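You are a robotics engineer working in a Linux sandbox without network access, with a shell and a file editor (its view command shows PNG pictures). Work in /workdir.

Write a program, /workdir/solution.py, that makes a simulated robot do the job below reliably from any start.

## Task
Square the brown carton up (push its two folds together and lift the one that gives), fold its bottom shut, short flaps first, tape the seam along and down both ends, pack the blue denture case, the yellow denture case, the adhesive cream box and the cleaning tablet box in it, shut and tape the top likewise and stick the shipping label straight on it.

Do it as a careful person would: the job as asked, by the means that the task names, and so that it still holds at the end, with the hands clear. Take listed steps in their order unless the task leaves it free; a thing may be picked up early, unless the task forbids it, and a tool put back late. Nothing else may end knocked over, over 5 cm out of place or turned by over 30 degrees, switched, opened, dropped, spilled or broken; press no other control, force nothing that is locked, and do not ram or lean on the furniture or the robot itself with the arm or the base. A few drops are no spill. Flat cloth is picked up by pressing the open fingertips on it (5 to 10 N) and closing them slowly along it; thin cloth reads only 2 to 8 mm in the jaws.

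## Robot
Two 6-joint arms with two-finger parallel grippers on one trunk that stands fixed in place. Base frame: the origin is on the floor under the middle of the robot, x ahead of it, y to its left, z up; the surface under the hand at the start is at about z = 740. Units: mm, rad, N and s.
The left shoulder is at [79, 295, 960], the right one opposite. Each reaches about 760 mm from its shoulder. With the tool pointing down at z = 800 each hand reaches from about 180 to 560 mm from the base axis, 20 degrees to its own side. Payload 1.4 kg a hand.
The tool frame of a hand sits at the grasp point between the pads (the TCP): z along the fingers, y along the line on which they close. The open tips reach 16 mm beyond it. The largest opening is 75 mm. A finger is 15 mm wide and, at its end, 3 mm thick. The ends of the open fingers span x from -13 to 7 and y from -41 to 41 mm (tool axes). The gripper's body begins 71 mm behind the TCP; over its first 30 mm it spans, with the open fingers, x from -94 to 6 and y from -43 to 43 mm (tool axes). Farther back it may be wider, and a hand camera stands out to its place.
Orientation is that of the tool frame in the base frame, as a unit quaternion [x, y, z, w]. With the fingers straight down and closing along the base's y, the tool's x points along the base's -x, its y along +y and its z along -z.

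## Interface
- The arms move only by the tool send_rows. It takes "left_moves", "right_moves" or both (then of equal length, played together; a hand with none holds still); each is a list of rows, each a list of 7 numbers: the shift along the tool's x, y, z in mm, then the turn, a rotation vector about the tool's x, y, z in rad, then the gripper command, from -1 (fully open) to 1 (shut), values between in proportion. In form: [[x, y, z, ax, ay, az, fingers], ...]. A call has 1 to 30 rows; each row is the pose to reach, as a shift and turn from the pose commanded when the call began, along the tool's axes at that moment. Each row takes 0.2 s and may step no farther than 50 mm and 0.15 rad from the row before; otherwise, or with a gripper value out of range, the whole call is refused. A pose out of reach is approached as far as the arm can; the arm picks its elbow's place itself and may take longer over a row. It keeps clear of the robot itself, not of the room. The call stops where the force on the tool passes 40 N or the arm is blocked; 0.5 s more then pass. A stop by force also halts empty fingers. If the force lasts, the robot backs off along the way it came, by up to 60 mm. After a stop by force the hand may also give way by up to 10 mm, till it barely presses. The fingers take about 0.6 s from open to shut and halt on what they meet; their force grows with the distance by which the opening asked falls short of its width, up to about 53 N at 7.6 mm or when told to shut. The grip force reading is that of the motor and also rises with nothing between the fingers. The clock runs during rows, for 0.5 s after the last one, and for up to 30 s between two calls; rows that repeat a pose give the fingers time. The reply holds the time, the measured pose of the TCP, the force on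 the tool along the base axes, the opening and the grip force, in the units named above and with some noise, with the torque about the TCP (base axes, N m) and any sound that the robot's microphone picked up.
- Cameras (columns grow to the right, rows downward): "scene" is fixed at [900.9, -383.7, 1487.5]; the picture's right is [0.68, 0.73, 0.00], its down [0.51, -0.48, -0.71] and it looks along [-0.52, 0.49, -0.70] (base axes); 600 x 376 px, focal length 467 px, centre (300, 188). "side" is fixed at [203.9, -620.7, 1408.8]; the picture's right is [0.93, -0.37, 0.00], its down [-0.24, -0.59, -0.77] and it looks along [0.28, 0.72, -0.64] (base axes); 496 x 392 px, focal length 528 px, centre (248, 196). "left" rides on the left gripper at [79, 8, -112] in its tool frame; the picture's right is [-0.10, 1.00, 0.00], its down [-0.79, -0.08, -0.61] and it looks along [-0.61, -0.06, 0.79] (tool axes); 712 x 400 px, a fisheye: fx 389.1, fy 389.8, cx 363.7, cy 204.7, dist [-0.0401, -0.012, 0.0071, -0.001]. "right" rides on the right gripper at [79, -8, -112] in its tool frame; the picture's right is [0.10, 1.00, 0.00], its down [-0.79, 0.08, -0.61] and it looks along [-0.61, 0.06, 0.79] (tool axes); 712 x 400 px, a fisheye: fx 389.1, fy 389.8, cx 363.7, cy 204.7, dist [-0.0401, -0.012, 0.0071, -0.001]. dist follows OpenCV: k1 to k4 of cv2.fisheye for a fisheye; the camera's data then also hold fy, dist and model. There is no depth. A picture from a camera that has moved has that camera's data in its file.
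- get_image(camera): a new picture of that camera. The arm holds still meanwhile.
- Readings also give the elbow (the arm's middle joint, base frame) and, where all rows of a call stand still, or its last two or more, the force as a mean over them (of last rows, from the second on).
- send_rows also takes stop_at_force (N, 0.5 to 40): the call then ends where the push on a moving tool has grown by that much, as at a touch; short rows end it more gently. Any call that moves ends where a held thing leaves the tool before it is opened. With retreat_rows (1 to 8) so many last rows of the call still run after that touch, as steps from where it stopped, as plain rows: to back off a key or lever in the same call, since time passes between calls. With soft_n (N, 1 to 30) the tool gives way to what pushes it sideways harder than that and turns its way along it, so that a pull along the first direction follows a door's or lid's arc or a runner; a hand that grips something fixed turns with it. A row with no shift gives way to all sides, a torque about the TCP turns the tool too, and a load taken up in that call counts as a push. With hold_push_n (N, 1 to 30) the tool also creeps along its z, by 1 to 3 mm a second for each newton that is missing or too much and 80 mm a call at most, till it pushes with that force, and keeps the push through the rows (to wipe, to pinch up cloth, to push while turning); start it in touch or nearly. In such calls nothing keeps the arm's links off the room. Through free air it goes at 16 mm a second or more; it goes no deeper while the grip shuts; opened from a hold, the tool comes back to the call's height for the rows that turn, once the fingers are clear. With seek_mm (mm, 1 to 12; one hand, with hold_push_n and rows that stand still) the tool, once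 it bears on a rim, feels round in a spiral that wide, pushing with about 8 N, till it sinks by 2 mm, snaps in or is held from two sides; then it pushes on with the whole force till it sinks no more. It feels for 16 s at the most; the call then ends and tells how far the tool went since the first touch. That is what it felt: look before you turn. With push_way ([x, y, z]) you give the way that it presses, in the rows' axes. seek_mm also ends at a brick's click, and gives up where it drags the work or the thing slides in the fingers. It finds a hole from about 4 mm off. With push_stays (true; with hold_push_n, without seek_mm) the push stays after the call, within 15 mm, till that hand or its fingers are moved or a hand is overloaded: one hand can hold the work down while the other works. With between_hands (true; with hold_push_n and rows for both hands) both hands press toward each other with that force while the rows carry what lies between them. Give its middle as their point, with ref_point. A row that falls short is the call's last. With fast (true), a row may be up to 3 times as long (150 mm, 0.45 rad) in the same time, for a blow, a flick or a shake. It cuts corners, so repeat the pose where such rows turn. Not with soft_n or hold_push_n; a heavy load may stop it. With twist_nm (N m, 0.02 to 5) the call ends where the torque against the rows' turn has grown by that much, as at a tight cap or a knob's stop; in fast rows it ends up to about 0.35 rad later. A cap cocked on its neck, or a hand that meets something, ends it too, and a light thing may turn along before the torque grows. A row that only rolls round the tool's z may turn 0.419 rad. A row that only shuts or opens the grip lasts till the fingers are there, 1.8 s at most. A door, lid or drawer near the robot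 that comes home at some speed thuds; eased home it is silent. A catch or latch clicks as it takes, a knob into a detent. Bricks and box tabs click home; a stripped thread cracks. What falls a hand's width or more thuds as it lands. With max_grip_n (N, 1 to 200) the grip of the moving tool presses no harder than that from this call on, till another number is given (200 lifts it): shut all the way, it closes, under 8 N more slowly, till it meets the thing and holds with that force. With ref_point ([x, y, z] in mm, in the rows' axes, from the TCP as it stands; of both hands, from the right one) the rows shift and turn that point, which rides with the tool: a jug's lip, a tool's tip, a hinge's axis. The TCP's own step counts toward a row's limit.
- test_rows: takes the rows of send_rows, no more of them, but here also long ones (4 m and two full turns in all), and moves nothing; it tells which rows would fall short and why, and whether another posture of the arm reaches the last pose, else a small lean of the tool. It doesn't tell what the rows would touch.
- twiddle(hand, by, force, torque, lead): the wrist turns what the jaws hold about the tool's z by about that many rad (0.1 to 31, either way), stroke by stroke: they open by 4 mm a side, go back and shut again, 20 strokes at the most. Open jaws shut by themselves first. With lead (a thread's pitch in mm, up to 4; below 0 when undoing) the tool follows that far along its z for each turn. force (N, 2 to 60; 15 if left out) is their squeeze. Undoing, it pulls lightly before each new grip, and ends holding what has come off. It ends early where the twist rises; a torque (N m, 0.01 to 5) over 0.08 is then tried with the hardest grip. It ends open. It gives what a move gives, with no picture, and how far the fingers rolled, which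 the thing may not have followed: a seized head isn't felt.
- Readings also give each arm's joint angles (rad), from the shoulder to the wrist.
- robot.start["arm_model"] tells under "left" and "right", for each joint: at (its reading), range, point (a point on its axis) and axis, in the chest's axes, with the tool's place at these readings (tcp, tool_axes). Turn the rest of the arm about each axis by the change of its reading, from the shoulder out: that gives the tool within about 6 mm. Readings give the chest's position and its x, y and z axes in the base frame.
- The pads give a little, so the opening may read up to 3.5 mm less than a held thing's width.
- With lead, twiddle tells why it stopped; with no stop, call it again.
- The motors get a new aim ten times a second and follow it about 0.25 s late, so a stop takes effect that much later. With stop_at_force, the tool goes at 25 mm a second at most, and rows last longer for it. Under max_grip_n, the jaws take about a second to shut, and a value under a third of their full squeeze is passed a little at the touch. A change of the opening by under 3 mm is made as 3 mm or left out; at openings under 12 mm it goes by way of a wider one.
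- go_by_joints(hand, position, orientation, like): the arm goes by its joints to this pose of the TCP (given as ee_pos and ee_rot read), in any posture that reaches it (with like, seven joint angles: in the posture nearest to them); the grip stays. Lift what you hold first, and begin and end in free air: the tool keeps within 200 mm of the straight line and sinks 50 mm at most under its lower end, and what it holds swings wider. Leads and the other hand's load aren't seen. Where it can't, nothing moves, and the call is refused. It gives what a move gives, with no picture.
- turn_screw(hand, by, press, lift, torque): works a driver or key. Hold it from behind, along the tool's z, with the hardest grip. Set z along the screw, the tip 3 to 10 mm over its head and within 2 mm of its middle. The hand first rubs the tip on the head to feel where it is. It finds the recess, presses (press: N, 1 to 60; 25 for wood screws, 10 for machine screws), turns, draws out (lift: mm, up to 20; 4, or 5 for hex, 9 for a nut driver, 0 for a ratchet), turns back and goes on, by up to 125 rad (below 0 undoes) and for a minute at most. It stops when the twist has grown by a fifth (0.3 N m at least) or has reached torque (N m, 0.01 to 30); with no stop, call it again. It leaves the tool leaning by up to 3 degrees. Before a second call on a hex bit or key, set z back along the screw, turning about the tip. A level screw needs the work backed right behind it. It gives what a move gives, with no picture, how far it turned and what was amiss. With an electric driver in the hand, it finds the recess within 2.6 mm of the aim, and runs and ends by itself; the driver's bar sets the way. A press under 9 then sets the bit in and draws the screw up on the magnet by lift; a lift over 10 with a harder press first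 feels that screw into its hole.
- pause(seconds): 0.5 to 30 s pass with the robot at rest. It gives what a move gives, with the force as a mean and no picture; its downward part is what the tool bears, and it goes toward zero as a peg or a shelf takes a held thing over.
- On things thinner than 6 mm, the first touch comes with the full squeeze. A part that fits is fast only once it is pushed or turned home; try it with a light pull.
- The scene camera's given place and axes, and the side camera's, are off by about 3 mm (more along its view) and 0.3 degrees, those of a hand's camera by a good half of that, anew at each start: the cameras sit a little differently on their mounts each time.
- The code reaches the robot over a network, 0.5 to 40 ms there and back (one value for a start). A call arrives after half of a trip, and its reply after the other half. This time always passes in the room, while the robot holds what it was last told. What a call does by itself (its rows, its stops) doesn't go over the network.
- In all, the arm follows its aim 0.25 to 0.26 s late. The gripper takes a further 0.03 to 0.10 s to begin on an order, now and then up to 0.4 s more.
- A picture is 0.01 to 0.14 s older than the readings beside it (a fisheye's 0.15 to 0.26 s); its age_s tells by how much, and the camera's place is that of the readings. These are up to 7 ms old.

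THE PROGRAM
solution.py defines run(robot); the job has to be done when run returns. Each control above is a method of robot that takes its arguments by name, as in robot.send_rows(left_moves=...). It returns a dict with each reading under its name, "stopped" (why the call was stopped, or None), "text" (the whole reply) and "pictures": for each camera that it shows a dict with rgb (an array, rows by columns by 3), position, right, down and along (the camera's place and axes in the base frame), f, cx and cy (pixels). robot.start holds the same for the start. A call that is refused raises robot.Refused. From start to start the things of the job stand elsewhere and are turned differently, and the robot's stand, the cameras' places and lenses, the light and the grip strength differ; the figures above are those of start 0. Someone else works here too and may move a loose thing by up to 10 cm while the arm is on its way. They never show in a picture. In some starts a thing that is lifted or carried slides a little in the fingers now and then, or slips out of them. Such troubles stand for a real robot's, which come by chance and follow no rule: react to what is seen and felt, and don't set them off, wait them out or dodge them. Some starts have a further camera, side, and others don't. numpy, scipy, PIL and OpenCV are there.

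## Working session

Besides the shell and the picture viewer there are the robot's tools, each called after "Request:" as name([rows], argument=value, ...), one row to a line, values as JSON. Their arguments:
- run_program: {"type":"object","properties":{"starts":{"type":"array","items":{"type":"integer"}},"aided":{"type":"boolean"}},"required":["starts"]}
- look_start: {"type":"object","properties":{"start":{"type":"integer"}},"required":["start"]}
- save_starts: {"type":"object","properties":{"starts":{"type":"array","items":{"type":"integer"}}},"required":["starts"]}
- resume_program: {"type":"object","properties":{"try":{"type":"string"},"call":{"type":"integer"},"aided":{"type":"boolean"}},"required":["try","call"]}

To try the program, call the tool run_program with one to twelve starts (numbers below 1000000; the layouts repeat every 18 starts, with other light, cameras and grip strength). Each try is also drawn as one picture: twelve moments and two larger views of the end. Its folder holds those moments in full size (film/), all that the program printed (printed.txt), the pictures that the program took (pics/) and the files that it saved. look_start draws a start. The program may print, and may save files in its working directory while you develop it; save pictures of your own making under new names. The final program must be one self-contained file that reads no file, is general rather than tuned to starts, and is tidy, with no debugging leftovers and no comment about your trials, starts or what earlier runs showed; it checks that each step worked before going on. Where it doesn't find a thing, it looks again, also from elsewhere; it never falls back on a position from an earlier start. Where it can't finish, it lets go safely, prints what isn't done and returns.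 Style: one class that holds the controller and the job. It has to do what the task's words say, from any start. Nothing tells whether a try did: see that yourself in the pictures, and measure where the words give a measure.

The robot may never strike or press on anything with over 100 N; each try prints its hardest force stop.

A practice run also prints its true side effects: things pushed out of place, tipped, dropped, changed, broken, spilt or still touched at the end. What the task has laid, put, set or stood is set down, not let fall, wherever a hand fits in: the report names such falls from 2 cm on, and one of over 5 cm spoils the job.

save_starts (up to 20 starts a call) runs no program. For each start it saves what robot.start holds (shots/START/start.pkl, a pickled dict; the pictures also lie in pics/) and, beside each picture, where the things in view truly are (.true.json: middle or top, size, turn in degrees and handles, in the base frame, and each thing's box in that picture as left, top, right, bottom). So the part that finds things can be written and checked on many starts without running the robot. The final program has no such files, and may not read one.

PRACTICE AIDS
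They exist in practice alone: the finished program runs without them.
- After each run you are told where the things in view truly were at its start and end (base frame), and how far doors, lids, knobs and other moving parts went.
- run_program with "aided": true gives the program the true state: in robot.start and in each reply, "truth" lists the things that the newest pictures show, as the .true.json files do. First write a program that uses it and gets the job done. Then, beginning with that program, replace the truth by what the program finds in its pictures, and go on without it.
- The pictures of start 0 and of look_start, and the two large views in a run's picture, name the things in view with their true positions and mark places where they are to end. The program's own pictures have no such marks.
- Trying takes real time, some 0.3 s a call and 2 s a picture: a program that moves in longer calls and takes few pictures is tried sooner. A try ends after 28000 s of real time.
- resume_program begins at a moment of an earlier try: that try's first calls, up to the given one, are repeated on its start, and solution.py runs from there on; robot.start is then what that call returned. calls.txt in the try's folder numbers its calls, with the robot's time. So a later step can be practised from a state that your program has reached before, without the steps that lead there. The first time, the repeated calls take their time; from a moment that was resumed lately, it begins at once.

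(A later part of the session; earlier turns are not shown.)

```bash
cd /workdir && cat f/55_turn* f/60_gun* f/70_pack*
```

```text
    # Turning over

    def plan_tumbling(self):
        """The carton's way through a quarter turn forward, and that of the fingertips on its long walls.
        The first turn ends far enough from the left shoulder for the second to begin."""
        (place, axes), room, share = self.at["carton"], self.room("carton"), np.linspace(0, 1, 7)
        bulk, first = (vec(0, 0, -33.5), EYE, vec(98, 73, 84.5)), wrap(heading(axes[:, 1]) - 90, 180)

        def carrying(x, y, yaw):
            across = turn(EZ, first + share * (yaw - first))
            turned = across @ turn(EY, 90 * share) @ turn(EZ, -first) @ axes
            high = TABLE + abs(turned[..., 2, :]) @ bulk[2] - turned[..., 2, :] @ bulk[0] + 8 * (share % 1 > 0)
            return vec(place[0] + share * (x - place[0]), place[1] + share * (y - place[1]), high), turned, across

        def pinching(path, off, behind, *ways):
            spots = {hand: vec(-behind, SIDE[hand] * (73.5 + off), -5 * axes[2, 2]) for hand in HANDS}
            return {hand: tool_at(path[0] + apply(path[2] @ turn(EY, 90 * share), spots[hand]), path[2] @ turn(EY, aim + sweep * share) @ turn(EX, SIDE[hand] * lean))
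                    for hand, (lean, aim, sweep) in zip(HANDS, (ways[:3], ways[3:]))}

        def score(*way):
            path = carrying(*way[:3])
            free, held = (pinching(path, off, *way[3:]) for off in (22 - 8 * share, 0))
            arms = [self.spheres(hand, joined(row(free[hand], [0, 6]), held[hand])) for hand in HANDS]
            box = row(within(path[:2], bulk)[:2], [2, 4, 6])
            if len(way[0]) == 1: say("   ", *(self.gaps(arm, room).min() for arm in arms), box_room(box, bulk[2], room)[0], self.on_bench(outline(row(box, [-1]), bulk[2], 2))[0])  #DEV
            spare = least(box_room(box, bulk[2], room), self.on_bench(outline(row(box, [-1]), bulk[2], 2)) + 38, 20)
            gaps = vec(self.gaps(arms[0], room, arms[1:]).min(-1), self.gaps(arms[1], room).min(-1), spare)
            cramped = (312 - size(held["left"][0][:, -1, :2] - (60, 300))).clip(0) * axes[2, 2]
            return (least(gaps, 26) / 2 + 2.5 * least(gaps, 7)).sum(-1) - cramped \
                - (abs(vec(*way) - (380, place[1], first, 38, *(47, 0, 75) * 2)) @ (0.07, 0.07, 0.2, 0.5, *(0.1, 0, 0.3) * 2))[:, 0]

        left, right = [(30, 47), (85, 200), (28, 80)], [(30, 47), (85, 160), (68, 80)]
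        way, _ = search(score, (310, 500), (-140, 260), (-20, 45), (26, 38), *left, *right, crowd=160, rounds=14)
        say("pinch", first, way, search.best); search.best < 75 and score(*way[:, None, None])  #DEV
        path = carrying(*way[:3])
        return path, lambda off: pinching(path, off, *way[3:])

    def tumble(self):
        """Pinches the carton behind its middle, so that its own weight helps to turn it."""
        path, pinching = self.plan_tumbling()

        def hands(k, off=0):
            return {hand: row(way, k) for hand, way in pinching(off).items()}

        self.travel_both(hands(0, 22), 0)
        self.follow(15, **hands(0, 12))
        self.settle(*HANDS, rounds=1)
        self.move(4, **hands(0))
        for k in range(7):
            for hand in HANDS:
                self.press(hand, -9 * SIDE[hand] * path[2][k, :, 1])
            self.follow(20, **hands(k))
            self.show("gap %d" % size(self.point("left") - self.point("right")), "lr", (path[0][k], path[2][k]))  #DEV
            if size(self.point("left") - self.point("right")) < 130:
                break
        self.relax(*HANDS)
        self.move(**hands([k] * 3))
        self.move(6, **{hand: shifted(pose, times(vec(0, 25), EZ)) for hand, pose in hands(k, 14).items()})
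        self.maybe = [(self.at["carton"], self.shear)]
        self.put_carton(row(path[:2], -1))

    def turn_over(self):
        self.insist(self.tumble, lambda: self.at["carton"][1][2, 2] < -0.9, "the carton doesn't turn over", 6)
        self.lower, self.shear = np.full(4, 90.0), -self.shear
        self.put_carton(within(self.at["carton"], (np.zeros(3), turn(EY, 180))), np.zeros(4))

    # The tape gun

    def gun_reach(self, gun, *facings):
        """How much room the left hand has to take the gun those ways round."""
        grips = joined(*(withdrawn(within(gun, gun_grip(facing)), vec(0, 70)) for facing in facings))
        return self.gaps(self.spheres("left", grips, 55), self.room("gun"), table=TABLE - 20).min(-1)

    def take_gun(self, facing):
        def plan():
            if self.gun_reach(self.at["gun"], facing) < -18:
                raise RuntimeError("the tape gun is out of reach")
            return "left", 55, withdrawn(within(self.at["gun"], gun_grip(facing)), vec(70, 30, 0))

        for _ in range(4):
            _, path = self.approach("gun", plan)
            self.follow(15, left=row(path, [0, 1]))
            self.move(5, left=row(path, 2))
            self.show("at gun", "l", self.at["gun"])  #DEV
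            self.jaws("left", 0)
            self.hold("left", "gun", shifted(inverse(gun_grip(facing)), (self.pose("left")[0] - self.goal["left"][0]) * EZ))
            self.follow(18, left=shifted(row(path, 2), 70 * EZ))
            if self.grips("left"):
                return
            self.hold("left", None)
            self.move(left=row(path, 0))
            self.seek("gun")
        raise RuntimeError("the tape gun can't be taken")

    def check_gun(self, views):
        """Sees with the hand's own camera how far the gun has slid in the jaws, and with the other's how its roller has swung.
        Tells whether it sits well enough for taping."""
        def seat(slid, sunk, swung):
            return within((vec(slid, 0, sunk), turn(EY, swung)), self.seat["left"])

        def seen(name, *off):
            return shape(name, within(self.pose("left"), seat(*off)))

        if not self.grips("left"):
            raise RuntimeError("the tape gun has left the jaws")
        own, other = ([{**view, "clear": view["clear nearby"]}] for view in views[:2])
        (slid, *_), quality = self.fit("gun", lambda *off: seen("gun", *off), (0, 0, 0), (12, 6, 12), own, [])
        slid *= quality > FAINT
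        first = quality  #DEV
        fits = (self.fit("tape", lambda swung: seen("tape", slid, 0, swung), [guess], [span], other, []) for guess, span in ((0, 7), (-19, 12)))
        swung = next((found[0] for found, quality in fits if quality > GLIMPSED), 0)
        if abs(swung) < 6:
            self.hold("left", "gun", seat(slid, 0, swung))
        g, t = within(self.pose("left"), self.seat["left"]), TRUTH.get("red tape gun")  #DEV
        e0, e1 = ((vec(*t["centre"]) - g[0]) @ g[1], (vec(*t["handles"][0]) - g[0]) @ g[1]) if t else (EX, -EX)  #DEV
        say("  held", self.calls, slid, "q%d" % (100 * first), swung, "true x", e0[0] - 2.4, "roller", e0[2] + (e0[2] - e1[2]) * 142 / (e0[0] - e1[0]))  #DEV
        return abs(swung) < 6

    def ready_gun(self):
        """Lays the gun where the left hand can take it the other way round, as it must for taping."""
        def score(*where):
            gun = within(self.bench, level(*where, SHAPES["gun"][1]))
            laid = spheres_at(gun, GUN_SPHERES)
            return least(self.gun_reach(gun, 1, -1), clearance(laid, self.room("gun")), self.on_bench(spheres_at(gun, GUN_SPHERES[3:])), 15) \
                + ((laid[0] - self.bench[0]) @ self.bench[1][:, 1]).min((-1, -2)) / 10

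        if self.gun_home is None or self.gun_reach(self.at["gun"], 1) < -4:
            where, _ = search(score, (-110, 80), (150, 340), (-90, -10))
            self.stage("gun rest %s %d" % (where, search.best))  #DEV
            self.take_gun(-1)
            self.gun_home = self.gun_home or self.at["gun"]
            self.lay("left", within(self.bench, level(*where, SHAPES["gun"][1])))

    def return_gun(self):
        self.stage("return gun")  #DEV
        self.take_gun(-1)
        self.lay("left", self.gun_home)
        self.seek("gun")
        if apart(self.at["gun"], self.gun_home) > 25:
            raise RuntimeError("the tape gun isn't back in its place")

    def taping_room(self, carton, swing):
        """How much room the gun and the left arm have along the seam."""
        gun, room = gun_on(carton, *np.vstack(list(SEAM.values())).T[:3], swing), self.room("carton")
        return least(self.gaps(self.spheres("left", within(gun, gun_grip(1)), laden=False), room).min(-1), clearance(spheres_at(gun, GUN_SPHERES), room))

    def taping_place(self):
        """A place for the carton, at which the left hand can draw the gun over it and the right hand can hold it."""
        room, high = self.room("carton"), self.at["carton"][0][2]
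        taking = all_of(self.spheres("left", joined(*(within(self.at["gun"], gun_grip(facing)) for facing in (1, -1))), 55, False))

        def score(x, y, yaw, swing):
            place = level(x, y, yaw, high)
            holder = self.spheres("right", across_seam(place, vec(15, 15, -15), vec(-30, 92, 14), vec(60, 50, 0), vec(58, 38, 38)), 14)
            gaps = vec(self.taping_room(place, swing) + 5, self.gaps(holder, room).min(-1) + 12, self.carton_room(x, y, yaw),
                       clearance(taking, [body(place, 100)])).clip(max=35)
            if len(x) == 1: say("   ", gaps[0])  #DEV
            return gaps.min(-1) + gaps.mean(-1) - (np.hypot(x - 390, y - 40) / 20 + abs(yaw - 28) / 5 + abs(holder_skew(place)) / 1.5 + swing)[:, 0]

        where, _ = search(score, (300, 500), (-120, 260), (0, 45), (0, 12), crowd=48, rounds=12)
        say("station", where, search.best); score(*where[:, None, None])  #DEV
        return level(*where[:3], high)

    def tape(self):
        """Draws the gun up the near end, along the seam and down the far end, and tips it there to cut.
        Tells how often the tape was heard to run on each of the three."""
        def gun(*where):
            swings = np.arange(13)
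            swing = np.argmax(least(self.taping_room(self.at["carton"], swings[:, None]), 10) - swings / 2)
            self.swing = swing  #DEV
            return self.holding("left", gun_on(self.at["carton"], *where, swing))

        def roll(part):
            self.heard = ""
            for *where, along, up in SEAM[part]:
                self.press("left", self.at["carton"][1] @ vec(along, 0, up), within(self.seat["left"], (ROLLER, EYE))[0])
                self.follow(12 if along or up else 25, left=gun(*where))
                self.show("tape", "l", self.at["carton"])  #DEV
                if self.behind("left") > 40 or not self.grips("left"):
                    raise RuntimeError("the tape gun doesn't go along the seam")
            sounds.append(self.heard.replace("heard: ", "").replace("rip", "r").replace("snap", "S")); say("swing", self.swing) if self.swing and "end" in part else 0  #DEV
            return self.heard.count("rip")

        def bring():
            for _ in range(4):
                self.travel("left", gun(*SEAM["near end"][0][:3]))
                self.settle(*HANDS, rounds=1)
                views = self.look()
                if self.check_gun(views):
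                    return self.spot_carton(views[1:])
                self.stage("REGRIP")  #DEV
                self.lay("left", self.at["gun"])
                self.take_gun(1)
            raise RuntimeError("the tape gun droops in the jaws")

        sounds = []  #DEV
        near = top = 0
        for spare in 2, 1, 0:
            bring()
            near += roll("near end")
            felt = within(inverse(self.at["carton"]), (self.point("left", self.push["left"][1]), EYE))[0][0] - SEAM["near end"][-1][0]
            self.put_carton(within(self.at["carton"], (np.clip(felt, 0, 12) * EX, EYE)))
            top += roll("near top")
            if top > 1 and near >= spare:
                break
            self.relax("left")
            self.move(left=gun(vec(-40, -40, -135), vec(64, 85, 85), 85))
        else:
            raise RuntimeError("the tape doesn't stick")
        self.lift_off()
        top += roll("top")
        self.move(right=across_seam(self.at["carton"], -15, vec(100, 14), vec(50, 25)))
        self.follow(12, right=across_seam(self.at["carton"], -15, 14, 3))
        self.press("right", -11 * EZ, HEEL)
        self.settle("right", rounds=1)
        self.spot_carton(self.look("right", *self.offset))
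        far = roll("far end") + roll("cut")
        self.relax("left")
        self.move(left=gun(vec(114, 150, 150), vec(12, 12, 90), 58))
        self.lift_off()
        say("TAPED", " / ".join(sounds))  #DEV
        return vec(near, top, far)

    def close_end(self):
        """Shuts and tapes the upper end; goes over it again while tape is missing and more still sticks."""
        laid = 0
        for _ in range(3):
            self.ready_gun()
            self.shut_end()
            self.stage("take gun")  #DEV
            self.take_gun(1)
            self.stage("tape")  #DEV
            more = self.tape()
            laid += more
            self.lay("left", self.at["gun"])
            self.seek("carton")
            if self.upper.min() > 70 and all(laid >= ((2, 10, 2) if more.any() else (1, 7, 1))):
                return self.put_carton(self.at["carton"], np.full(4, 90))
        raise RuntimeError("the tape doesn't hold")

    # Packing

    def plan_taking(self, name, room, freedom, rest, *bounds):
        """The best way to pick a box up and to do the rest. freedom limits how far the jaws are off its middle, lean, tilt and twist.
        Gives the room to spare, the hand, its opening and its path, and what rest gives besides its own room and its liking."""
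        box, plans = within(self.at[name], HULLS[name][0]), []
        half, wide = box[2], min(75, 2 * box[2][1] + 14 + freedom[3])
        for hand, facing, flip in itertools.product(HANDS, (0, 180), (0, 180)):
            def plan(along, lean, tilt, twist, *way):
                grip = tool_at(vec(along, 0, half[2] - 12 - abs(tilt) * half[1] / 90), turn(EY, lean) @ frame(-EZ, EY))
                path = within((box[0], box[1] @ turn(EZ, facing + twist) @ turn(EX, tilt)), grip)
                path = shifted(withdrawn(path, vec(60, 14, 0, 20)), times(vec(0, 0, 0, 45), EZ))
                arm = self.spheres(hand, path, wide)
                own = least(self.gaps(arm, room, table=TABLE - 5).min(-1) - 3, 3 * box_gap(arm, box)[:, 1:3].min((-1, -2)) - 9, 12)
                spare, liking, *more = rest(hand, arm, grip, flip, tilt, *way)
                return own + spare + liking - (abs(along) / 8 + abs(lean) / 20 + abs(tilt) / 4 + abs(twist) / 6)[:, 0], least(own, spare), path, *more

            if size((box[0] - vec(60, 300 * SIDE[hand], 0))[:2]) < 760:
                rival = max([-10] + [other[0] for other in plans])
                way, best = search(lambda *way: plan(*way)[0], *((-most, most) for most in freedom), *bounds, crowd=64, rounds=16, rival=rival)
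                _, (spare,), *paths = plan(*way[:, None, None])
                plans.append((best, spare, hand, wide, *((places[0], axes[0]) for places, axes in map(rows, paths))))
                if getattr(self, "loud", 0): say("    ", hand, facing, flip, way.round(), best, spare)  #DEV
        if not plans:
            raise RuntimeError(f"the {name} is out of reach")
        return max(plans, key=lambda plan: plan[0])[1:]

    def setting_room(self, hand, name, grip, laid, boxes):
        """The room to spare for a box that goes along a path, and for the hand that holds it."""
        arm = self.spheres(hand, within(laid, grip), GOODS[name][1] + 8)
        return least(3 * self.gaps(arm, boxes, table=TABLE - 5).min(-1) - 3, clearance(outline(laid, GOODS[name] / 2, 2), boxes) + 4, 12)

    def plan_packing(self, name):
        carton, (*slot, yaw, play), half, out = self.at["carton"], SLOTS[name], GOODS[name] / 2, np.linspace(0, 1, 6)
        boxes = self.room(name, "carton") + walls(carton)

        def rest(hand, _arm, grip, flip, _slant, tilt, pitch, slide, *entry):
            axes = turn(EZ, yaw + flip) @ spin(vec(tilt * (1 - out / 2), pitch, 0))
            low = np.maximum(apply(np.abs(axes), half)[..., 2] + 2, half[2] + (16 if slot[2] < -40 else 8))
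            places = times(1 - out, vec(*slot) + times(slide, turn(EZ, yaw)[:, 0])) + times(out, vec(*entry, 135))
            laid = within(carton, (places + times(low, EZ), axes))
            return self.setting_room(hand, name, grip, laid, boxes), 0, within(laid, grip), laid

        return self.plan_taking(name, self.room(name), (15, 45, 6, 12), rest, (-27, 27), (-10, 10), (-play, play), (-50, 50), (-30, 30))

    def plan_fetching(self, name):
        """A way to set a box down where a hand can take it from straight above."""
        room, half = self.room(name), GOODS[name] / 2

        def rest(hand, _arm, grip, flip, tilt, u, v, yaw):
            laid = resting(within(self.bench, (vec(u, v, vec(2, 60)), EYE))[0], turn(EZ, yaw + flip) @ turn(EX, tilt / 2), half)
            above = np.max([self.gaps(self.spheres(either, (laid[0][:, :1], leaning(0, 0, yaw + vec(0, 180))), 75), room, table=0) for either in HANDS], (0, 2))
            spare = least(self.setting_room(hand, name, grip, laid, [grown(box, 12) for box in room]), self.on_bench(outline(laid, half, 2)))
            return spare, least(above, 25), within(laid, grip), laid

        return self.plan_taking(name, room, LOOSE_GRIP, rest, (-120, 150), (-340, 300), (-110, 110))

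    def packing_place(self, name):
        """A place for the open carton between the arms, which leaves a hand room to take that box and lets it reach in."""
        *slot, twist, _ = SLOTS[name]

        def rest(hand, arm, grip, flip, _tilt, x, y, yaw):
            place, axes = level(x, y, yaw, self.at["carton"][0][2]), turn(EZ, twist + flip)
            laid = within(place, (slot + times(vec(30, 165), EZ), axes @ turn(EX, np.clip(slot @ axes[:, 1], -22, 22))))
            reach = self.spheres(hand, within(laid, (grip[0], frame(-EZ, EY))))[2].min(-1).clip(-20, 10)
            spare = least(self.carton_room(x, y, yaw), clearance(arm, [grown(body(place, 118), vec(0, 18, 12))]), 20)
            return spare, reach - 10 - (np.hypot(x - 340, y - 50) / 15 + abs(yaw - 39) / 4 + apart(place, self.at["carton"]) / 15)[:, 0], place

        return row(self.plan_taking(name, self.room(name, "carton"), LOOSE_GRIP, rest, (290, 480), (-160, 300), (10, 70))[-1], 0)

    def plan_box(self, name, needed):
        """The way into the carton if it has the needed room, else perhaps one to a better place; and which of them it is.
        The carton is moved first where that helps."""
        spare, *plan = self.plan_packing(name)
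        say("plan", name, plan[0], spare)  #DEV
        if spare < 5:
            self.bring_carton(self.packing_place(name))
            self.open_wide()
            spare, *plan = self.plan_packing(name)
            say("plan", name, plan[0], spare)  #DEV
        if spare < needed:
            easier, *other = self.plan_fetching(name)
            say("fetch", other[0], easier)  #DEV
            if easier > max(spare + 2, -16):
                return *other, False
        if spare < -12:
            raise RuntimeError(f"there is no room to take the {name}")
        return *plan, True

    def carry(self, name, needed):
        """Takes a box into the carton, or to a better place. Tells whether it was let go in the carton."""
        hand, taking, setting, laid, packing = self.approach(name, lambda: self.plan_box(name, needed))
        upper = np.arange(len(setting[0]) // 2, len(setting[0]))
        self.make_way(hand, row(setting, [-1, 0]))
        self.follow(20, **{hand: withdrawn(row(taking, 2), vec(55, 22))})
        self.move(5, **{hand: row(taking, 2)})
        for near in 0, 5, 8:
            self.settle(hand, rounds=int(self.behind(hand) > near))
        self.show("at " + name, hand[0], self.at[name])  #DEV
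        if self.behind(hand) > 12 or not GOODS[name][2] - 6 < self.jaws(hand, 0, max_grip_n=12) < GOODS[name][1] + 12:
            say("MISSED", self.now[hand + "_opening"])  #DEV
            self.jaws(hand, 75, max_grip_n=200)
            self.move(**{hand: row(taking, 0)})
            return False
        say("width", self.now[hand + "_opening"])  #DEV
        self.hold(hand, name, within(inverse(row(setting, 0)), row(laid, 0)))
        self.move(8, **{hand: row(taking, 3)})
        if self.grips(hand):
            self.travel(hand, row(setting, -1))
        arrived = self.grips(hand)
        if arrived:
            self.settle(hand, rounds=1)
            if not (self.follow(30, **{hand: row(setting, upper[::-1])}) and self.move(9, **{hand: row(setting, 0)}) and self.behind(hand) < 22 - 2 * needed):
                self.move(12, **{hand: row(setting, upper)})
                raise RuntimeError(f"the {name} doesn't go down")
            self.settle(hand, rounds=int(3 < self.behind(hand) < 14))
            self.show("down", hand[0], self.at["carton"])  #DEV
            self.peek(hand); say("     item", (EVER[name]["centre"] - row(laid, 0)[0]) @ self.at["carton"][1], EVER[name]["tilt"])  #DEV
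            self.at[name] = level(*placing(row(laid, 0)), TABLE + SHAPES[name][1])
            self.jaws(hand, GOODS[name][1] + (8 if packing else 16))
            self.move(12, **{hand: setting})
        self.hold(hand, None)
        self.jaws(hand, GOODS[name][1] + 16, max_grip_n=200)
        return arrived and packing

    def spot_inside(self, name, views):
        """Where a box best shows in the carton, in the carton's axes, and how well."""
        x, y, under, yaw, _ = SLOTS[name]

        def pose(*place):
            return level(*place, under + SHAPES[name][1])

        place, quality = self.fit(name, lambda *place: shape(name, within(self.at["carton"], pose(*place))), (x, y, yaw), (45, 35, 40), views, walls(self.at["carton"]))
        say("     in", place, "q%d" % (100 * quality))  #DEV
        return pose(*place), quality

    def pack(self):
        """The easiest of the three lower boxes goes in first; the last box lies on them."""
        self.open_wide()
        demands = {name: [-12, -12, -6, -3, 0, 3] for name in GOODS}
        while waiting := [name for name in GOODS if name not in self.load]:
            name = waiting[0] if len(waiting) < 3 else max(waiting[:-1], key=lambda name: self.plan_packing(name)[0])
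            if not demands[name]:
                raise RuntimeError(f"the {name} can't be taken")
            self.stage(name)  #DEV
            packed = self.carry(name, demands[name].pop())
            pose, quality = self.spot_inside(name, self.seek("carton"))
            if packed or quality > SEEN:
                self.load[name], self.things[name] = pose, []
            else:
                self.seek(name)
            say("  inside", *(((EVER[n]["centre"] - self.at["carton"][0]) @ self.at["carton"][1]).round() for n in self.load), [round(EVER[n]["tilt"]) for n in self.load])  #DEV
```

```bash
cd /workdir && cat f/80_label* f/85_job* f/dev0.py f/dev1.py; cat final.sh r.sh dry.sh ds.sh e0.py; tail -60 lib.py
```

```text
    # The label

    def plan_labelling(self, spot):
        """The right hand's ways to take the label by its free end and to lay it on the spot."""
        label, room = self.at["label"], self.room("label", "carton")

        def taking(pitch, yaw, side):
            lifts = vec(80, 0, 0, 0, 25, 110) + sin(pitch) * vec(0, 0, 0, 21, 21, 0)
            return label_grip(shifted(label, times(lifts, EZ)), pitch + vec(15, 0, 0, 0, 15, 15), yaw, side, vec(30, 45, 0, -2, -5, -30))

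        def laying(pitch, yaw, side):
            return label_grip(shifted(spot, times(vec(120, 70, 25, 8, 8), EZ)), pitch, yaw, side, vec(-70, -45, -8, 0, 50))

        def score(low, steep, *way):
            arm = self.spheres("right", taking(low, *way), 24)
            return least(self.gaps(arm, self.room("label")).min(-1), self.gaps(self.spheres("right", laying(steep, *way)), room).min(-1), 20) \
                - (low / 5 + abs(steep - 35) / 5 + abs(way[0]) / 6)[:, 0]

        (low, steep, *way), _ = search(score, (0, 45), (30, 50), (-50, 50), (-1, 1))
        say("label", vec(low, steep, *way), search.best)  #DEV
        return "right", 24, taking(low, *way), laying(steep, *way)

    def label_at(self, pose, views):
        """How far from that pose the label is shifted and turned, and how well it shows there."""
        found = self.fit("label", lambda *off: shape("label", within(pose, level(*off, 0))), (0, 0, 0), (20, 20, 12), views, [])  #DEV
        say("   label at", found[0], "q%d" % (100 * found[1]))  #DEV
        return self.fit("label", lambda *off: shape("label", within(pose, level(*off, 0))), (0, 0, 0), (20, 20, 12), views, [])

    def lay_label(self, spot):
        """The right hand peels the label off and lays it on the spot, and lets go while the left holds it down."""
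        _, path, laying = self.approach("label", lambda: self.plan_labelling(spot))
        self.move(right=row(path, 1))
        self.settle("right")
        for _ in range(3):
            self.follow(12, right=row(path, [2, 3]))
            if self.jaws("right", 0) < 1.2:
                break
            self.jaws("right", 24)
            path = shifted(path, -7 * self.at["label"][1][:, 0])
            self.move(right=row(path, 2))
        self.lab("gripped", self.at["label"])  #DEV
        self.move(6, right=row(path, [4, 5]))
        self.lab("peeled", self.at["label"])  #DEV
        self.make_way("right", laying)
        self.travel("right", row(laying, 0))
        self.settle("right")
        if self.label_at(self.at["label"], self.look("left", *self.offset))[1] > SEEN:
            raise RuntimeError("the label stays on its feeder")
        self.follow(15, right=row(laying, [1, 2, 3]))
        self.lab("laid", spot)  #DEV
        self.load["label"], self.things["label"] = within(inverse(self.at["carton"]), spot), self.things["label"][:1]
        self.dab(spot, 48, 24)
        self.jaws("right", 10)
        self.move(5, right=row(laying, 4))
        self.lab("let go", spot)  #DEV
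        self.move(right=withdrawn(self.goal["right"], 60))
        self.ease_off()
        self.watch("right", spot[0], self.spheres("left", shifted(self.goal["left"], times(vec(0, -75), spot[1][:, 0]))))

    def dab(self, spot, *places):
        """The left fingertips press the label on, to both sides of those places along it, and stay on the last."""
        room, still = self.room("carton"), [self.standing("right")]
        points = vec(np.repeat(places, 2), np.resize((19, -19, -19, 19), 2 * len(places)), 0)

        def touching(*lean):
            return within(spot, tool_at(points, leaning(*lean)))

        def score(*lean):
            return least(self.gaps(self.spheres("left", touching(*lean)), room, still).min(-1), 25) - np.hypot(*lean[:2])[:, 0] / 3

        lean, _ = search(score, (-22, 22), (-28, 28), (-180, 180), crowd=32)
        say("rub", lean, search.best)  #DEV
        path = touching(*lean)
        self.travel("left", shifted(row(path, 0), 25 * EZ), 0)
        for k in range(len(points)):
            self.ease_off()
            self.follow(25, left=shifted(row(path, k), 15 * EZ))
            self.move(5, left=shifted(row(path, k), -EZ))
            self.press("left", -10 * EZ)
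            self.settle("left", rounds=1)
            self.show("dab", "l", spot)  #DEV

    def ease_off(self):
        if self.push["left"][0].any():
            self.relax("left")
            self.move(left=shifted(self.goal["left"], 18 * EZ))

    def stick_label(self):
        self.stage("label")  #DEV
        spot = within(self.at["carton"], (vec(0, 0, 50), EYE))
        if "label" in self.load:
            self.dab(spot, 48, 24, 0, -26, -49)
        else:
            self.lay_label(spot)
            self.dab(spot, 0, -26, -49)
        self.ease_off()
        views = self.seek("carton")
        (*_, askew), quality = self.label_at(within(self.at["carton"], self.load["label"]), views)
        self.lab("done", spot)  #DEV
        if quality < GLIMPSED or abs(askew) > 6:
            raise RuntimeError("the label isn't straight on the carton")

    # The job

    def let_go(self):
        """Puts back what the hands carry, and draws them off what they touch."""
        self.relax(*HANDS)
        for hand in sorted(HANDS, key=lambda hand: not self.held[hand]):
            with contextlib.suppress(RuntimeError, self.robot.Refused):
                self.give_way(hand, 25)
                if self.held[hand] and self.grips(hand):
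                    self.lay(hand, self.at[self.held[hand]])
                self.hold(hand, None)
                self.jaws(hand, max(self.opening[hand], 25), max_grip_n=200)
                if clearance(self.standing(hand), self.room()) < 20:
                    self.move(**{hand: shifted(withdrawn(self.goal[hand], vec(30, 70)), times(vec(4, 25), EZ))})

    def achieve(self, step):
        """Does a step of the job, after a trouble anew from what is seen; gives the first trouble if it can't be done."""
        troubles = []
        while len(troubles) < 4:
            try:
                if any(self.held.values()):
                    raise RuntimeError("a hand isn't free")
                if troubles and "carton" in self.at:
                    self.spot("gun", self.seek("carton"))
                return step()
            except Exception as trouble:
                if type(trouble) is not RuntimeError: import traceback; say("CRASH", traceback.format_exc())  #DEV
                self.stage("TROUBLE " + str(trouble)); self.peek()  #DEV
                troubles.append(trouble)
                self.let_go()
        return troubles[0]

    def work(self):
        steps = {"finding the things": self.get_bearings, "squaring the carton": self.square_up, "laying the tape gun ready": self.ready_gun,
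                 "standing the carton on end": self.stand_up,
                 "nothing": lambda: None,  #DEV
                 "shutting and taping its bottom": self.close_end, "turning it over": self.turn_over, "packing it": self.pack,
                 "shutting and taping its top": self.close_end, "sticking the label on": self.stick_label}
        steps = dict(list(steps.items())[FIRST:LAST])  #DEV
        for k, step in enumerate(steps.values()):
            if trouble := self.achieve(step):
                print(f"Not done, as {trouble}:", ", ".join(list(steps)[k:]))
                self.stage("FAILED " + str(trouble))  #DEV
                break
        if LAST < 11: return self.stage("END")  #DEV
        if self.gun_home and (trouble := self.achieve(self.return_gun)):
            print(f"Not done, as {trouble}: putting the tape gun back")
        self.stage("END")  #DEV


import pickle
np.set_printoptions(precision=1, suppress=True, linewidth=200)
DBG = open("dbg.txt", "w")
EVER = {}
NOSIDE = 0
TRUTH, LOG, STATES = {}, [], open("states.pkl", "wb")


def say(*a):
    print(*[round(float(k), 1) if isinstance(k, (float, np.floating)) else k for k in a], file=DBG, flush=True)


def true_frame(T):
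    """Full pose from the truth: z toward the bottom flaps, and the shear."""
    shear = next((T[n]["now"] - 90 for n in ("left wall", "right wall") if n in T), 0)
    names = [n for w, s in (("left wall", "left"), ("brown carton", "front"), ("right wall", "right"), ("back wall", "back")) for n in (w, s + " bottom flap", s + " top flap")]
    ang = lambda k: [T[n]["now"] if n in T else 0 for n in names[k::3]]
    boxes = panels((np.zeros(3), EYE), shear, ang(1), ang(2))
    A, B = (np.array(v, float) for v in zip(*[(box[0], T[n]["centre"]) for n, box in zip(names, boxes) if n in T]))
    R = Rotation.align_vectors(B - B.mean(0), A - A.mean(0))[0].as_matrix()
    return (B.mean(0) - R @ A.mean(0), R), shear, vec(*ang(1)), vec(*ang(2)), size((A - A.mean(0)) @ R.T - B + B.mean(0)).max()


def carton_error(T, pose, shear, upper):
    true, s, up, low, bad = true_frame(T)
    if true[1][:, 2] @ pose[1][:, 2] < 0:
        true, s, up = (true[0], true[1] @ turn(EX, 180)), -s, low[[0, 3, 2, 1]]
    if true[1][:, 0] @ pose[1][:, 0] < 0:
        true, up = (true[0], true[1] @ turn(EZ, 180)), up[[2, 3, 0, 1]]
    return [true[0].round(), round(heading(true[1][:, 0])), "err", (pose[0] - true[0]).round(), spun(pose[1] @ true[1].T).round(), "shear", s, "%+d" % round(shear - s), "flaps", up.round(), (upper - up).round()] + ["STALE"] * int(bad > 6)

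    def noted(self, name, arguments):
        self.calls = getattr(self, "calls", 0) + 1
        pickle.dump((self.calls, pickle.dumps({"was": {k: v for k, v in self.now.items() if k not in ("pictures", "text")}, **{k: v for k, v in vars(self).items() if k not in ("robot", "now", "views", "was") and not callable(v)}})), STATES)
        STATES.flush()
        for t in self.now.get("truth") or []:
            old = EVER.get(t["name"])
            if old and size(vec(*t["centre"]) - old["centre"]) > 12 and "label" not in t["name"].split()[1:] and "door" not in t["name"] and not any(n and n in t["name"] for n in (*self.held.values(), *self.load)) \
                    and ("carton" not in t["name"] or min(size(self.reading(h)[0] - t["centre"]) for h in HANDS) > 230 and name != "get_image"):
                say("MOVED", self.calls, t["name"], vec(*t["centre"]) - old["centre"], round(t["yaw"] - old["yaw"]), [round(size(self.reading(h)[0] - old["centre"])) for h in HANDS])
            TRUTH[t["name"].replace("brown carton ", "")] = EVER[t["name"].replace("brown carton ", "")] = t
        extra = [l for l in self.now["text"].split("\n") if l and not l.startswith(("time", "left_", "right_", "chest", "left joints", "right joints", "stops so far", "hardest press", "head pan"))]
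        if extra == ["heard: rip"]:
            print("rip%d" % self.calls, end=" ", file=DBG, flush=True)
        elif extra and name != "get_image":
            say("TEXT", self.calls, *extra)

    def show(self, tag="", hands="", ref=None):
        T = {t["name"].replace("brown carton ", ""): t for t in self.now.get("truth") or []}
        out = [self.calls, tag] + ["".join(w[0] for w in n.split()).replace("f", "F", n.startswith("front")) + "=%d" % t["now"] for n, t in sorted(T.items())
                                   if "now" in t and "door" not in n and "back wall" != n != "right wall" and abs(t["now"]) > 1.5]
        if "inside" in T:
            out += [T["inside"]["top"], "%d" % T["inside"]["yaw"]]
        elif ref is not None:
            out += [((vec(*T[n]["centre"]) - ref[0]) @ ref[1]).round() for n in ("back wall", "brown carton") if n in T][:1]
        if "brown carton" in T:
            out += ["t%d" % T["brown carton"]["tilt"]]
        for h in HANDS:
            if h[0] in hands:
                p, R = self.pose(h)
                spot = self.push[h][1]
                G = EYE if ref is None else ref[1]
                out += ["|" + h[0], ((self.point(h, spot) - (0 if ref is None else ref[0])) @ G).round() + 0, "e", ((self.point(h, spot) - within(self.goal[h], (spot, EYE))[0]) @ G).round() + 0,
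                        round(size(spun(R @ self.goal[h][1].T))), "F", (self.felt(h, spot) @ G).round() + 0]
        say(*out)

    def peek(self, *cameras):
        for camera in cameras or ("side", "scene"):
            if camera in self.robot.start["pictures"] or camera != "side" or True:
                try:
                    self.call("get_image", camera=camera)
                except self.robot.Refused:
                    pass

    def stage(self, text):
        say("STAGE", getattr(self, "calls", 0), "%ds" % self.now["time"], text)

    def restore(self):
        vars(self).update(pickle.loads(SAVED))

    def lab(self, tag, ref):
        self.peek("side", "right")
        t = TRUTH.get("shipping label")
        if t: say("   label", (vec(*t["centre"]) - ref[0]) @ ref[1], wrap(t["yaw"] - heading(ref[1][:, 0]), 90), {k: v for k, v in t.items() if k in ("tilt", "foot_top_z", "size")})
        self.show(tag, "r", ref)

    def keep(self, view):
        if type(self.robot).__name__ == "Fake": return
        with open("views.pkl", "ab") as f:
            pickle.dump({**{k: v for k, v in view.items() if k not in ("planes", "rgb", "clear", "clear nearby")}, "png": cv2.imencode(".png", view["rgb"])[1], "clear": cv2.imencode(".png", view["clear"])[1],
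                         "call": getattr(self, "calls", 0), "truth": self.now.get("truth")}, f)

    def judge(self, name, quality):
        T, out = TRUTH, []
        try:
            if name == "flat":
                f = T["front bottom flap"]; v = unit(vec(*f["axis"]) * (1, 1, 0)); u = np.cross(v, EZ); c = vec(*f["pivot"]) + 48 * u - 70 * v
                out = [placing(self.at["carton"]) - vec(*c[:2], heading(u))]
            elif name == "carton":
                out = carton_error(T, self.at["carton"], self.shear, self.upper)
            else:
                t = T[{"label": "shipping label", "gun": "red tape gun"}.get(name, name)]
                e = placing(self.at[name]) - vec(*t["centre"][:2], t["yaw"]); e[2] = wrap(e[2], 90); out = [e]
        except (KeyError, ValueError) as e:
            pass
        say("  seen", self.calls if hasattr(self, "calls") else 0, name[:6], "q%d" % (100 * quality), *out)

    def felt(self, hand, spot=TIP):
        q, w = self.angles(hand), np.array([0.35, 1.0, 0.8, 0.09, 0.1, 0.08])
        torque = STIFFNESS * self.lag(hand)
        torque = torque - self.torque(hand, q, self.weight[hand]) - friction(q, torque) * self.drag[hand]
        return np.linalg.lstsq(jacobian(hand, q, spot)[:, :3] / w[:, None], torque / w, rcond=None)[0]
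#!/bin/bash
cd /workdir; cat f/0*.py f/1*.py f/2*.py f/[3-8]*.py | grep -v '#DEV' > final.py; printf '\n\ndef run(robot):\n    Packer(robot).work()\n' >> final.py; wc final.py
python3 - <<'P'
import ast,re,collections
s=open('/workdir/final.py').read(); t=ast.parse(s)
names=collections.Counter(re.findall(r'[A-Za-z_]\w*',s))
for n in ast.walk(t):
    if isinstance(n,ast.FunctionDef) and names[n.name]<2: print('unused',n.name)
loads={n.id for n in ast.walk(t) if isinstance(n,ast.Name) and isinstance(n.ctx,ast.Load)}|{n.attr for n in ast.walk(t) if isinstance(n,ast.Attribute) and isinstance(n.ctx,ast.Load)}
for n in ast.walk(t):
    if isinstance(n,ast.FunctionDef):
        if n.name not in loads: print('never loaded',n.name)
        L={m.id for m in ast.walk(n) if isinstance(m,ast.Name) and isinstance(m.ctx,ast.Load)}
        S={m.id for m in ast.walk(n) if isinstance(m,ast.Name) and isinstance(m.ctx,ast.Store)}|{a.arg for a in n.args.args}
        if S-L-{'_','self'}: print(n.name,n.lineno,S-L-{'_','self'})
for n in t.body:
    if isinstance(n,ast.Assign):
        for m in ast.walk(n):
            if isinstance(m,ast.Name) and isinstance(m.ctx,ast.Store) and m.id not in loads: print('unused const',m.id)
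print('longest',sorted(map(len,s.split('\n')))[-10:], sum(len(l)>140 for l in s.split('\n')), sum(len(l)>120 for l in s.split('\n')))
P
#!/bin/bash
# r.sh first last [run call] : dev build of the job's steps first..last-1
cd /workdir; ./m.sh x1.py $3 $4; echo "FIRST, LAST = $1, $2" >> solution.py
#!/bin/bash
# dry.sh first last layouts... : plans offline in a copy, output in dry/N.txt
cd /workdir; rm -rf /tmp/dry; mkdir -p /tmp/dry; cp solution.py lib.py fake.py t_dry.py bench.pkl /tmp/dry; ln -s /workdir/shots /tmp/dry/shots; cd /tmp/dry
a=$1; b=$2; shift; shift
echo $@ | tr ' ' '\n' | OMP_NUM_THREADS=1 OPENBLAS_NUM_THREADS=1 xargs -P ${P:-2} -I{} sh -c "nice python3 -c 'from t_dry import *; dry({}, $a, $b)' > /workdir/dry/{}.txt 2>&1"
#!/bin/bash
cd /workdir; for n in ${@:-$(seq 0 17)}; do echo -n "$n: "; python3 - $n <<'P'
import sys,re
out=[]; L=open('dry/%s.txt'%sys.argv[1]).read().split('\n'); h=[]; pair=[]
for l in L:
    w=l.split()
    if not w or w[:2]==['label','at']: continue
    if w[0]=='hoist': h.append(float(w[-1]))
    elif w[0]=='pair':
        pair.append(float(w[-1]))
        if len(pair)%4==0 and min(pair[-2:])<4: out.append('pair%d:%d'%(len(pair)//4,min(pair[-2:])))
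    elif w[0]=='set': out.append('C%s%d'%(w[-2][0],float(w[-1])))
    elif w[0] in('squaring','station','long','second','pinch','label','rub') and float(w[-1])<5: out.append(w[0]+':'+w[-1])
    elif w[0]=='plan': out.append(w[1][:2]+w[-2][0].upper()+':%d'%float(w[-1]))
    elif w[0]=='fetch': out.append('f%s:%d'%(w[1][0].upper(),float(w[-1])))
    elif w[0]=='travel': out.append('T%s%s'%(w[1][0],w[2])+re.sub(r'\.? +',',',l[l.index('['):]))
    elif 'TROUBLE' in l or 'Error' in l: out.append('!'+' '.join(w[4:] if 'TROUBLE' in l else w))
print('hoist:%d'%max(h+[-20]),*out, '' if 'return gun' in ' '.join(L) else 'UNFINISHED')
P
done
import sys; sys.path.insert(0,'/workdir')
import re
def sub(f,a,b,n=1):
    p='/workdir/f/'+f+'.py'; s=open(p).read(); assert s.count(a)>=1,(f,a); assert n!=1 or s.count(a)==1,(f,a,s.count(a)); open(p,'w').write(s.replace(a,b))
def cut(f,a,b,new=''):
    p='/workdir/f/'+f+'.py'; s=open(p).read(); i=s.index(a); j=s.index(b,i) if b else len(s); open(p,'w').write(s[:i]+new+s[j:]); return s[i:j]
    b.things.update({n: [within(b.bench, x)] for n, x in FURNITURE.items()})
    b.put_carton(lying(flat, 2))
    return b
def shot(s):
    import pickle
    return pickle.load(open('shots/%d/start.pkl' % s, 'rb'))
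def sheet(ims, cols, path='v/a.png', scale=1):
    h, w = max(i.shape[0] for i in ims), max(i.shape[1] for i in ims); out = np.zeros((h * -(-len(ims) // cols), w * cols, 3), np.uint8)
    for k, i in enumerate(ims): out[k // cols * h:k // cols * h + i.shape[0], k % cols * w:k % cols * w + i.shape[1]] = i
    cv2.imwrite(path, cv2.resize(out[..., ::-1], None, fx=scale, fy=scale, interpolation=cv2.INTER_AREA))
def rect(view, pose, u=(-300, 700), v=(-700, 500), mm=3, z=0):
    U, V = np.meshgrid(np.arange(u[1], u[0], -mm), np.arange(v[1], v[0], -mm), indexing='ij')
    px = to_pixels(view, within(pose, (vec(U, V, z), EYE))[0]).astype(np.float32)
    return cv2.remap(view['rgb'], px[..., 0], px[..., 1], cv2.INTER_LINEAR)
def top(boxes, spheres=(), text='', x=(100, 800), y=(-400, 700), mm=2.2):
    im = np.full((int((x[1] - x[0]) / mm), int((y[1] - y[0]) / mm), 3), 255, np.uint8)
    px = lambda p: np.int32(vec(y[1] - p[..., 1], x[1] - p[..., 0]) / mm)
    for k in range(-400, 801, 100):
        cv2.line(im, px(vec(k, -400)).tolist(), px(vec(k, 700)).tolist(), (225, 225, 225)); cv2.line(im, px(vec(0, k)).tolist(), px(vec(900, k)).tolist(), (225, 225, 225) if k else (150, 150, 150))
    col = {'blue': (0, 0, 255), 'yell': (220, 180, 0), 'clea': (160, 0, 200), 'adhe': (0, 160, 0), 'gun': (255, 0, 0), 'cart': (150, 90, 30)}
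    for n, box in ([(n, x) for n, xs in boxes.items() for x in xs] if isinstance(boxes, dict) else [('', b) for b in boxes]):
        cv2.polylines(im, [cv2.convexHull(px(within(box[:2], (CORNERS * box[2], EYE))[0]))], True, col.get(n[:4], (90, 90, 90)), 1)
    for c, r in spheres:
        for p, k in zip(c.reshape(-1, 3), np.resize(r, c.size // 3)): cv2.circle(im, px(p).tolist(), int(k / mm), (0, 150, 150))
    cv2.putText(im, str(text), (5, 22), 0, 0.7, (0, 0, 0), 2); im[:, -1] = 0; im[-1] = 0
    return im
def at(St, c):
    s = St[c]; b = Packer.__new__(Packer); vars(b).update(s); b.now = s['was']; return b
def peeked(run, c, St):
    import glob
    calls=[int(l.split()[0]) for l in open('runs/%s/calls.txt'%run) if 'get_image' in l]
    p=sorted(glob.glob('runs/%s/pics/*.png'%run),key=lambda p:int(p.split('/')[-1].split('_')[0]))[calls.index(c)-len(calls)]
    cam=p.split('_')[-1][:-4]; b=at(St,c); b.keep=lambda v:0; b.now['pictures']={cam:{**json.load(open(p[:-4]+'.json')),'rgb':cv2.imread(p)[...,::-1].copy()}}
    return b,b.view(cam)
real_layout = layout
def layout(s):
    """From 1000 on: made-up layouts like the real ones; from 2000 on with the robot turned."""
    if s < 1000: return real_layout(s)
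    r = np.random.default_rng(s); U = r.uniform; b = packer(s % 18)
    for h in HANDS: b.error[h] = arm_error(h, b.home[h], r.normal(0, .6, 17).clip(-1.2, 1.2)); b.goal[h] = b.pose(h)
    while True:
        b.things, b.at = {}, {}
        b.bench = level(U(345, 490), U(-5, 210), U(-7, 7))
        if s >= 2000: b.bench = within(level(0, 0, U(20, 45), 0), level(U(440, 490), U(10, 60), 0))
        flat = within(b.bench, level(U(-55, 8), U(-50, 22), r.triangular(-15, 0, 20), 0))
        b.things.update({n: [within(b.bench, x)] for n, x in FURNITURE.items()}); b.put_carton(lying(flat, 2))
        keep = [within(flat, (np.zeros(3), EYE, vec(118, 165, 10)))]
        yaw = lambda: r.normal(-90, 13) if U() < .7 else U(-180, 180)
        draws = {'gun': lambda: (r.triangular(0, 45, 60), r.triangular(266, 282, 284), U(0, 8)), 'label': lambda: (r.triangular(25, 120, 205), r.triangular(-310, -285, -235), U(-32, 8)),
                 'blue denture case': lambda: (U(144, 186), U(85, 165), yaw()), 'yellow denture case': lambda: (U(153, 185), r.triangular(-135, -10, 45), yaw()),
                 'cleaning tablet box': lambda: (r.triangular(110, 165, 200), U(-190, -95), yaw()) if U() < .7 else (U(-90, 260), U(-330, -160), U(-180, 180)),
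                 'adhesive cream box': lambda: (U(-90, 75), U(-335, -190), U(-180, 180))}
        for n, draw_ in draws.items():
            for _ in range(25):
                b.put(n, within(b.bench, level(*draw_(), SHAPES[n][1])))
                reach = min(size(b.at[n][0][:2] - (60, y)) for y in (300, -300))
                if reach < 650 and all(box_room((x[0][None, None], x[1][None, None]), x[2], keep + (b.things['leaflet'] if n in GOODS else [])) > (1 if n == 'gun' else 7) for x in b.things[n]): break
            else: break
            keep += b.things[n]
        else: return b
```

```bash
cd /workdir && cat t_dry.py; cat t_lab.py; ./ds.sh $(seq 0 17) | cut -c1-220
```

```text
"""Plans the whole job on true layouts, with an ideal robot and perfect sight."""
from lib import *
import time
def ideal(s):
    b = layout(s); r = b.robot
    b.spot = lambda name, v: b.put(name, b.at[name]) or True; b.look = lambda *a: [{'clear nearby': 0}] * 2; r.text = 'heard: rip'; b.noted = lambda *a: setattr(b, 'calls', 0)
    b.spot_carton = lambda v: True; b.fit = lambda name, model, guess, *a: (vec(*guess), 0.6); b.show = b.lab = b.peek = lambda *a: None
    def square():
        flat = flat_under(*b.at['carton'][0][:2], heading(-b.at['carton'][1][:, 2])); _, place, slide, _ = b.plan_squaring(flat); b.shear = 0
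        b.put_carton(lying(within(place, (-slide * EY, EYE)), 90))
    b.square = square; tape = b.tape; b.tape = lambda: tape() + 10
    for n in GOODS: S.EVER[n] = dict(centre=np.zeros(3), tilt=0)
    b.point = lambda hand, spot=TIP: within(b.goal[hand], (spot, EYE))[0]; b.behind = lambda h: 0; b.correct = lambda h: None; b.press = lambda *a: None
    return b
def dry(s, first=1, last=11):
    b = ideal(s)
    for k in range(first, min(last, 10)):
        pickle.dump({k: v for k, v in vars(b).items() if not callable(v)}, open('/workdir/dry/%d_%d.pkl' % (s, k), 'wb'))
        S.FIRST, S.LAST = k, k + 1 + (k == 9 and last > 10); b.work()
    return b
def moment(s, k):
    b = ideal(s); vars(b).update(pickle.load(open('/workdir/dry/%d_%d.pkl' % (s, k), 'rb'))); return b
def why(b, hand, path, opening, without=(), extra={}):
    sp = b.spheres(hand, path, opening); q = motor_angles(hand, rows(path), b.error[hand])[0]
    out = {'margin': (sp[2].min(), q[sp[2].argmin()].round()), 'table': ((sp[0][..., 2] - sp[1]).min() - TABLE, '')}
    for n, bs in {**b.things, 'trunk': TRUNK, **extra}.items():
        if bs and n not in without:
            g = np.array([box_gap(sp, x) for x in bs]); k = np.unravel_index(g.argmin(), g.shape); out[n] = (g.min(), 'box %d row %d sph %d' % (k[0], k[-2], k[-1]))
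    print(hand, *['%s %.1f %s;' % (n[:8], *v) for n, v in sorted(out.items(), key=lambda t: t[1][0])[:5]])
if __name__ == '__main__':
    for s in map(int, sys.argv[1:]):
        t = time.time(); print('start', s); b = dry(s); print(round(time.time() - t), 's real', round(b.robot.t), 's sim')
from t_dry import *
import io
ims=[]
for s in map(int, sys.argv[1:]):
    b = moment(s, 9); S.DBG = io.StringIO(); spot = within(b.at["carton"], (vec(0, 0, 50), EYE))
    _, _, tk, ly = b.plan_labelling(spot); print(s, placing(b.at['label']), placing(b.at['carton']), S.DBG.getvalue().strip())
    why(b, 'right', tk, 24, ('label',)); why(b, 'right', ly, 0, ('label', 'carton'))
    ims.append(top({**b.things, 'trunk': TRUNK}, [b.spheres('right', row(tk, 1), 24)[:2]], s))
sheet(ims, 4, scale=.75)
0: hoist:13 Cr20 Tr-11[47,12,28.] yeL:-12 Cl25 yeL:-12 fL:2 clR:11 yeL:11 blL:-13 Cl25 blL:-3 fL:11 blL:11 adR:12 Cl25 
1: hoist:17 Cr19 yeL:1 Cl25 yeL:2 fL:6 yeL:11 clR:-17 clR:-17 fR:3 clR:10 blL:-30 blL:-30 fL:7 blL:11 adR:12 Cl25 
2: hoist:8 squaring:3.9 Cr21 clR:9 blL:9 yeL:6 adR:12 Cl25 
3: hoist:9 squaring:4.2 Cr20 blL:11 yeL:10 clL:-53 Cl25 clL:-47 fL:-7 Tl-6[45,-3,-3.] clR:12 adL:12 Cl25 
4: hoist:16 squaring:1.3 Cr21 Tr-11[46,11,29.] yeR:10 clR:3 Cl25 clR:2 fR:9 clR:12 blL:-31 blL:-31 fL:0 blL:11 adR:12 Cl25 
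5: hoist:10 Cr21 blL:11 clR:7 yeL:-10 Cl25 yeL:0 fL:11 yeL:11 adR:12 Cl25 
6: hoist:1 Cr20 clR:12 blL:11 yeL:10 adR:12 Cl25 
7: hoist:16 Cr21 pair2:-2 clR:12 blL:-20 Cl25 blL:-20 fL:8 blL:10 yeL:-55 Cl25 yeL:-36 fL:0 yeL:11 adR:12 Cl25 
8: hoist:6 Tl-2[-4,-9,-9.] Cr20 Tl-9[53,-9,-9.] clL:11 blL:10 yeL:10 adR:12 Tr-5[,5,0,10.] Cl25 Tl-6[54,-9,-9.] label:-2.6 Tl-3[-6,-9,-9.] 
9: hoist:10 Cr21 blL:-20 Cl25 blL:-20 fL:12 blL:11 clR:2 clR:2 fR:9 clR:12 yeL:-32 Cl25 yeL:-32 fL:4 yeL:11 adR:12 Cl25 
10: hoist:10 Cr21 blL:11 clR:9 yeL:-6 Cl25 yeL:-5 fL:10 yeL:11 adR:12 Cl25 
11: hoist:4 Cr19 yeL:2 Cl25 yeL:3 blL:4 blL:4 clL:-10 Cl25 clL:-3 fL:12 clL:12 adR:12 Cl25 
12: hoist:-10 squaring:-24.0 Cl1 clL:12 blL:11 yeL:11 adR:10 Cl25 Tl0[13,-7,-7.] 
13: hoist:11 Cr20 blL:11 yeL:2 Cl25 yeL:0 fL:8 yeL:10 clR:-37 Cl25 clL:9 adL:-5 Cl25 adL:-5 fR:6 adL:11 Cl25 
14: hoist:10 Cr21 blL:11 yeL:9 clR:-6 Cl25 clR:6 adR:12 Tl-7[15,11,28.] 
15: hoist:-10 squaring:-33.0 Cr21 blL:11 yeL:9 clR:-3 Cl25 clR:12 adR:12 Cl25 
16: hoist:12 Cr21 clR:12 blL:9 yeL:0 Cl25 yeL:10 adR:12 Cl25 
17: hoist:11 Cr23 clR:11 yeL:-11 Cl25 yeR:10 blL:-20 Cl25 blL:-20 fR:4 blR:11 adR:10 Cl25 
```

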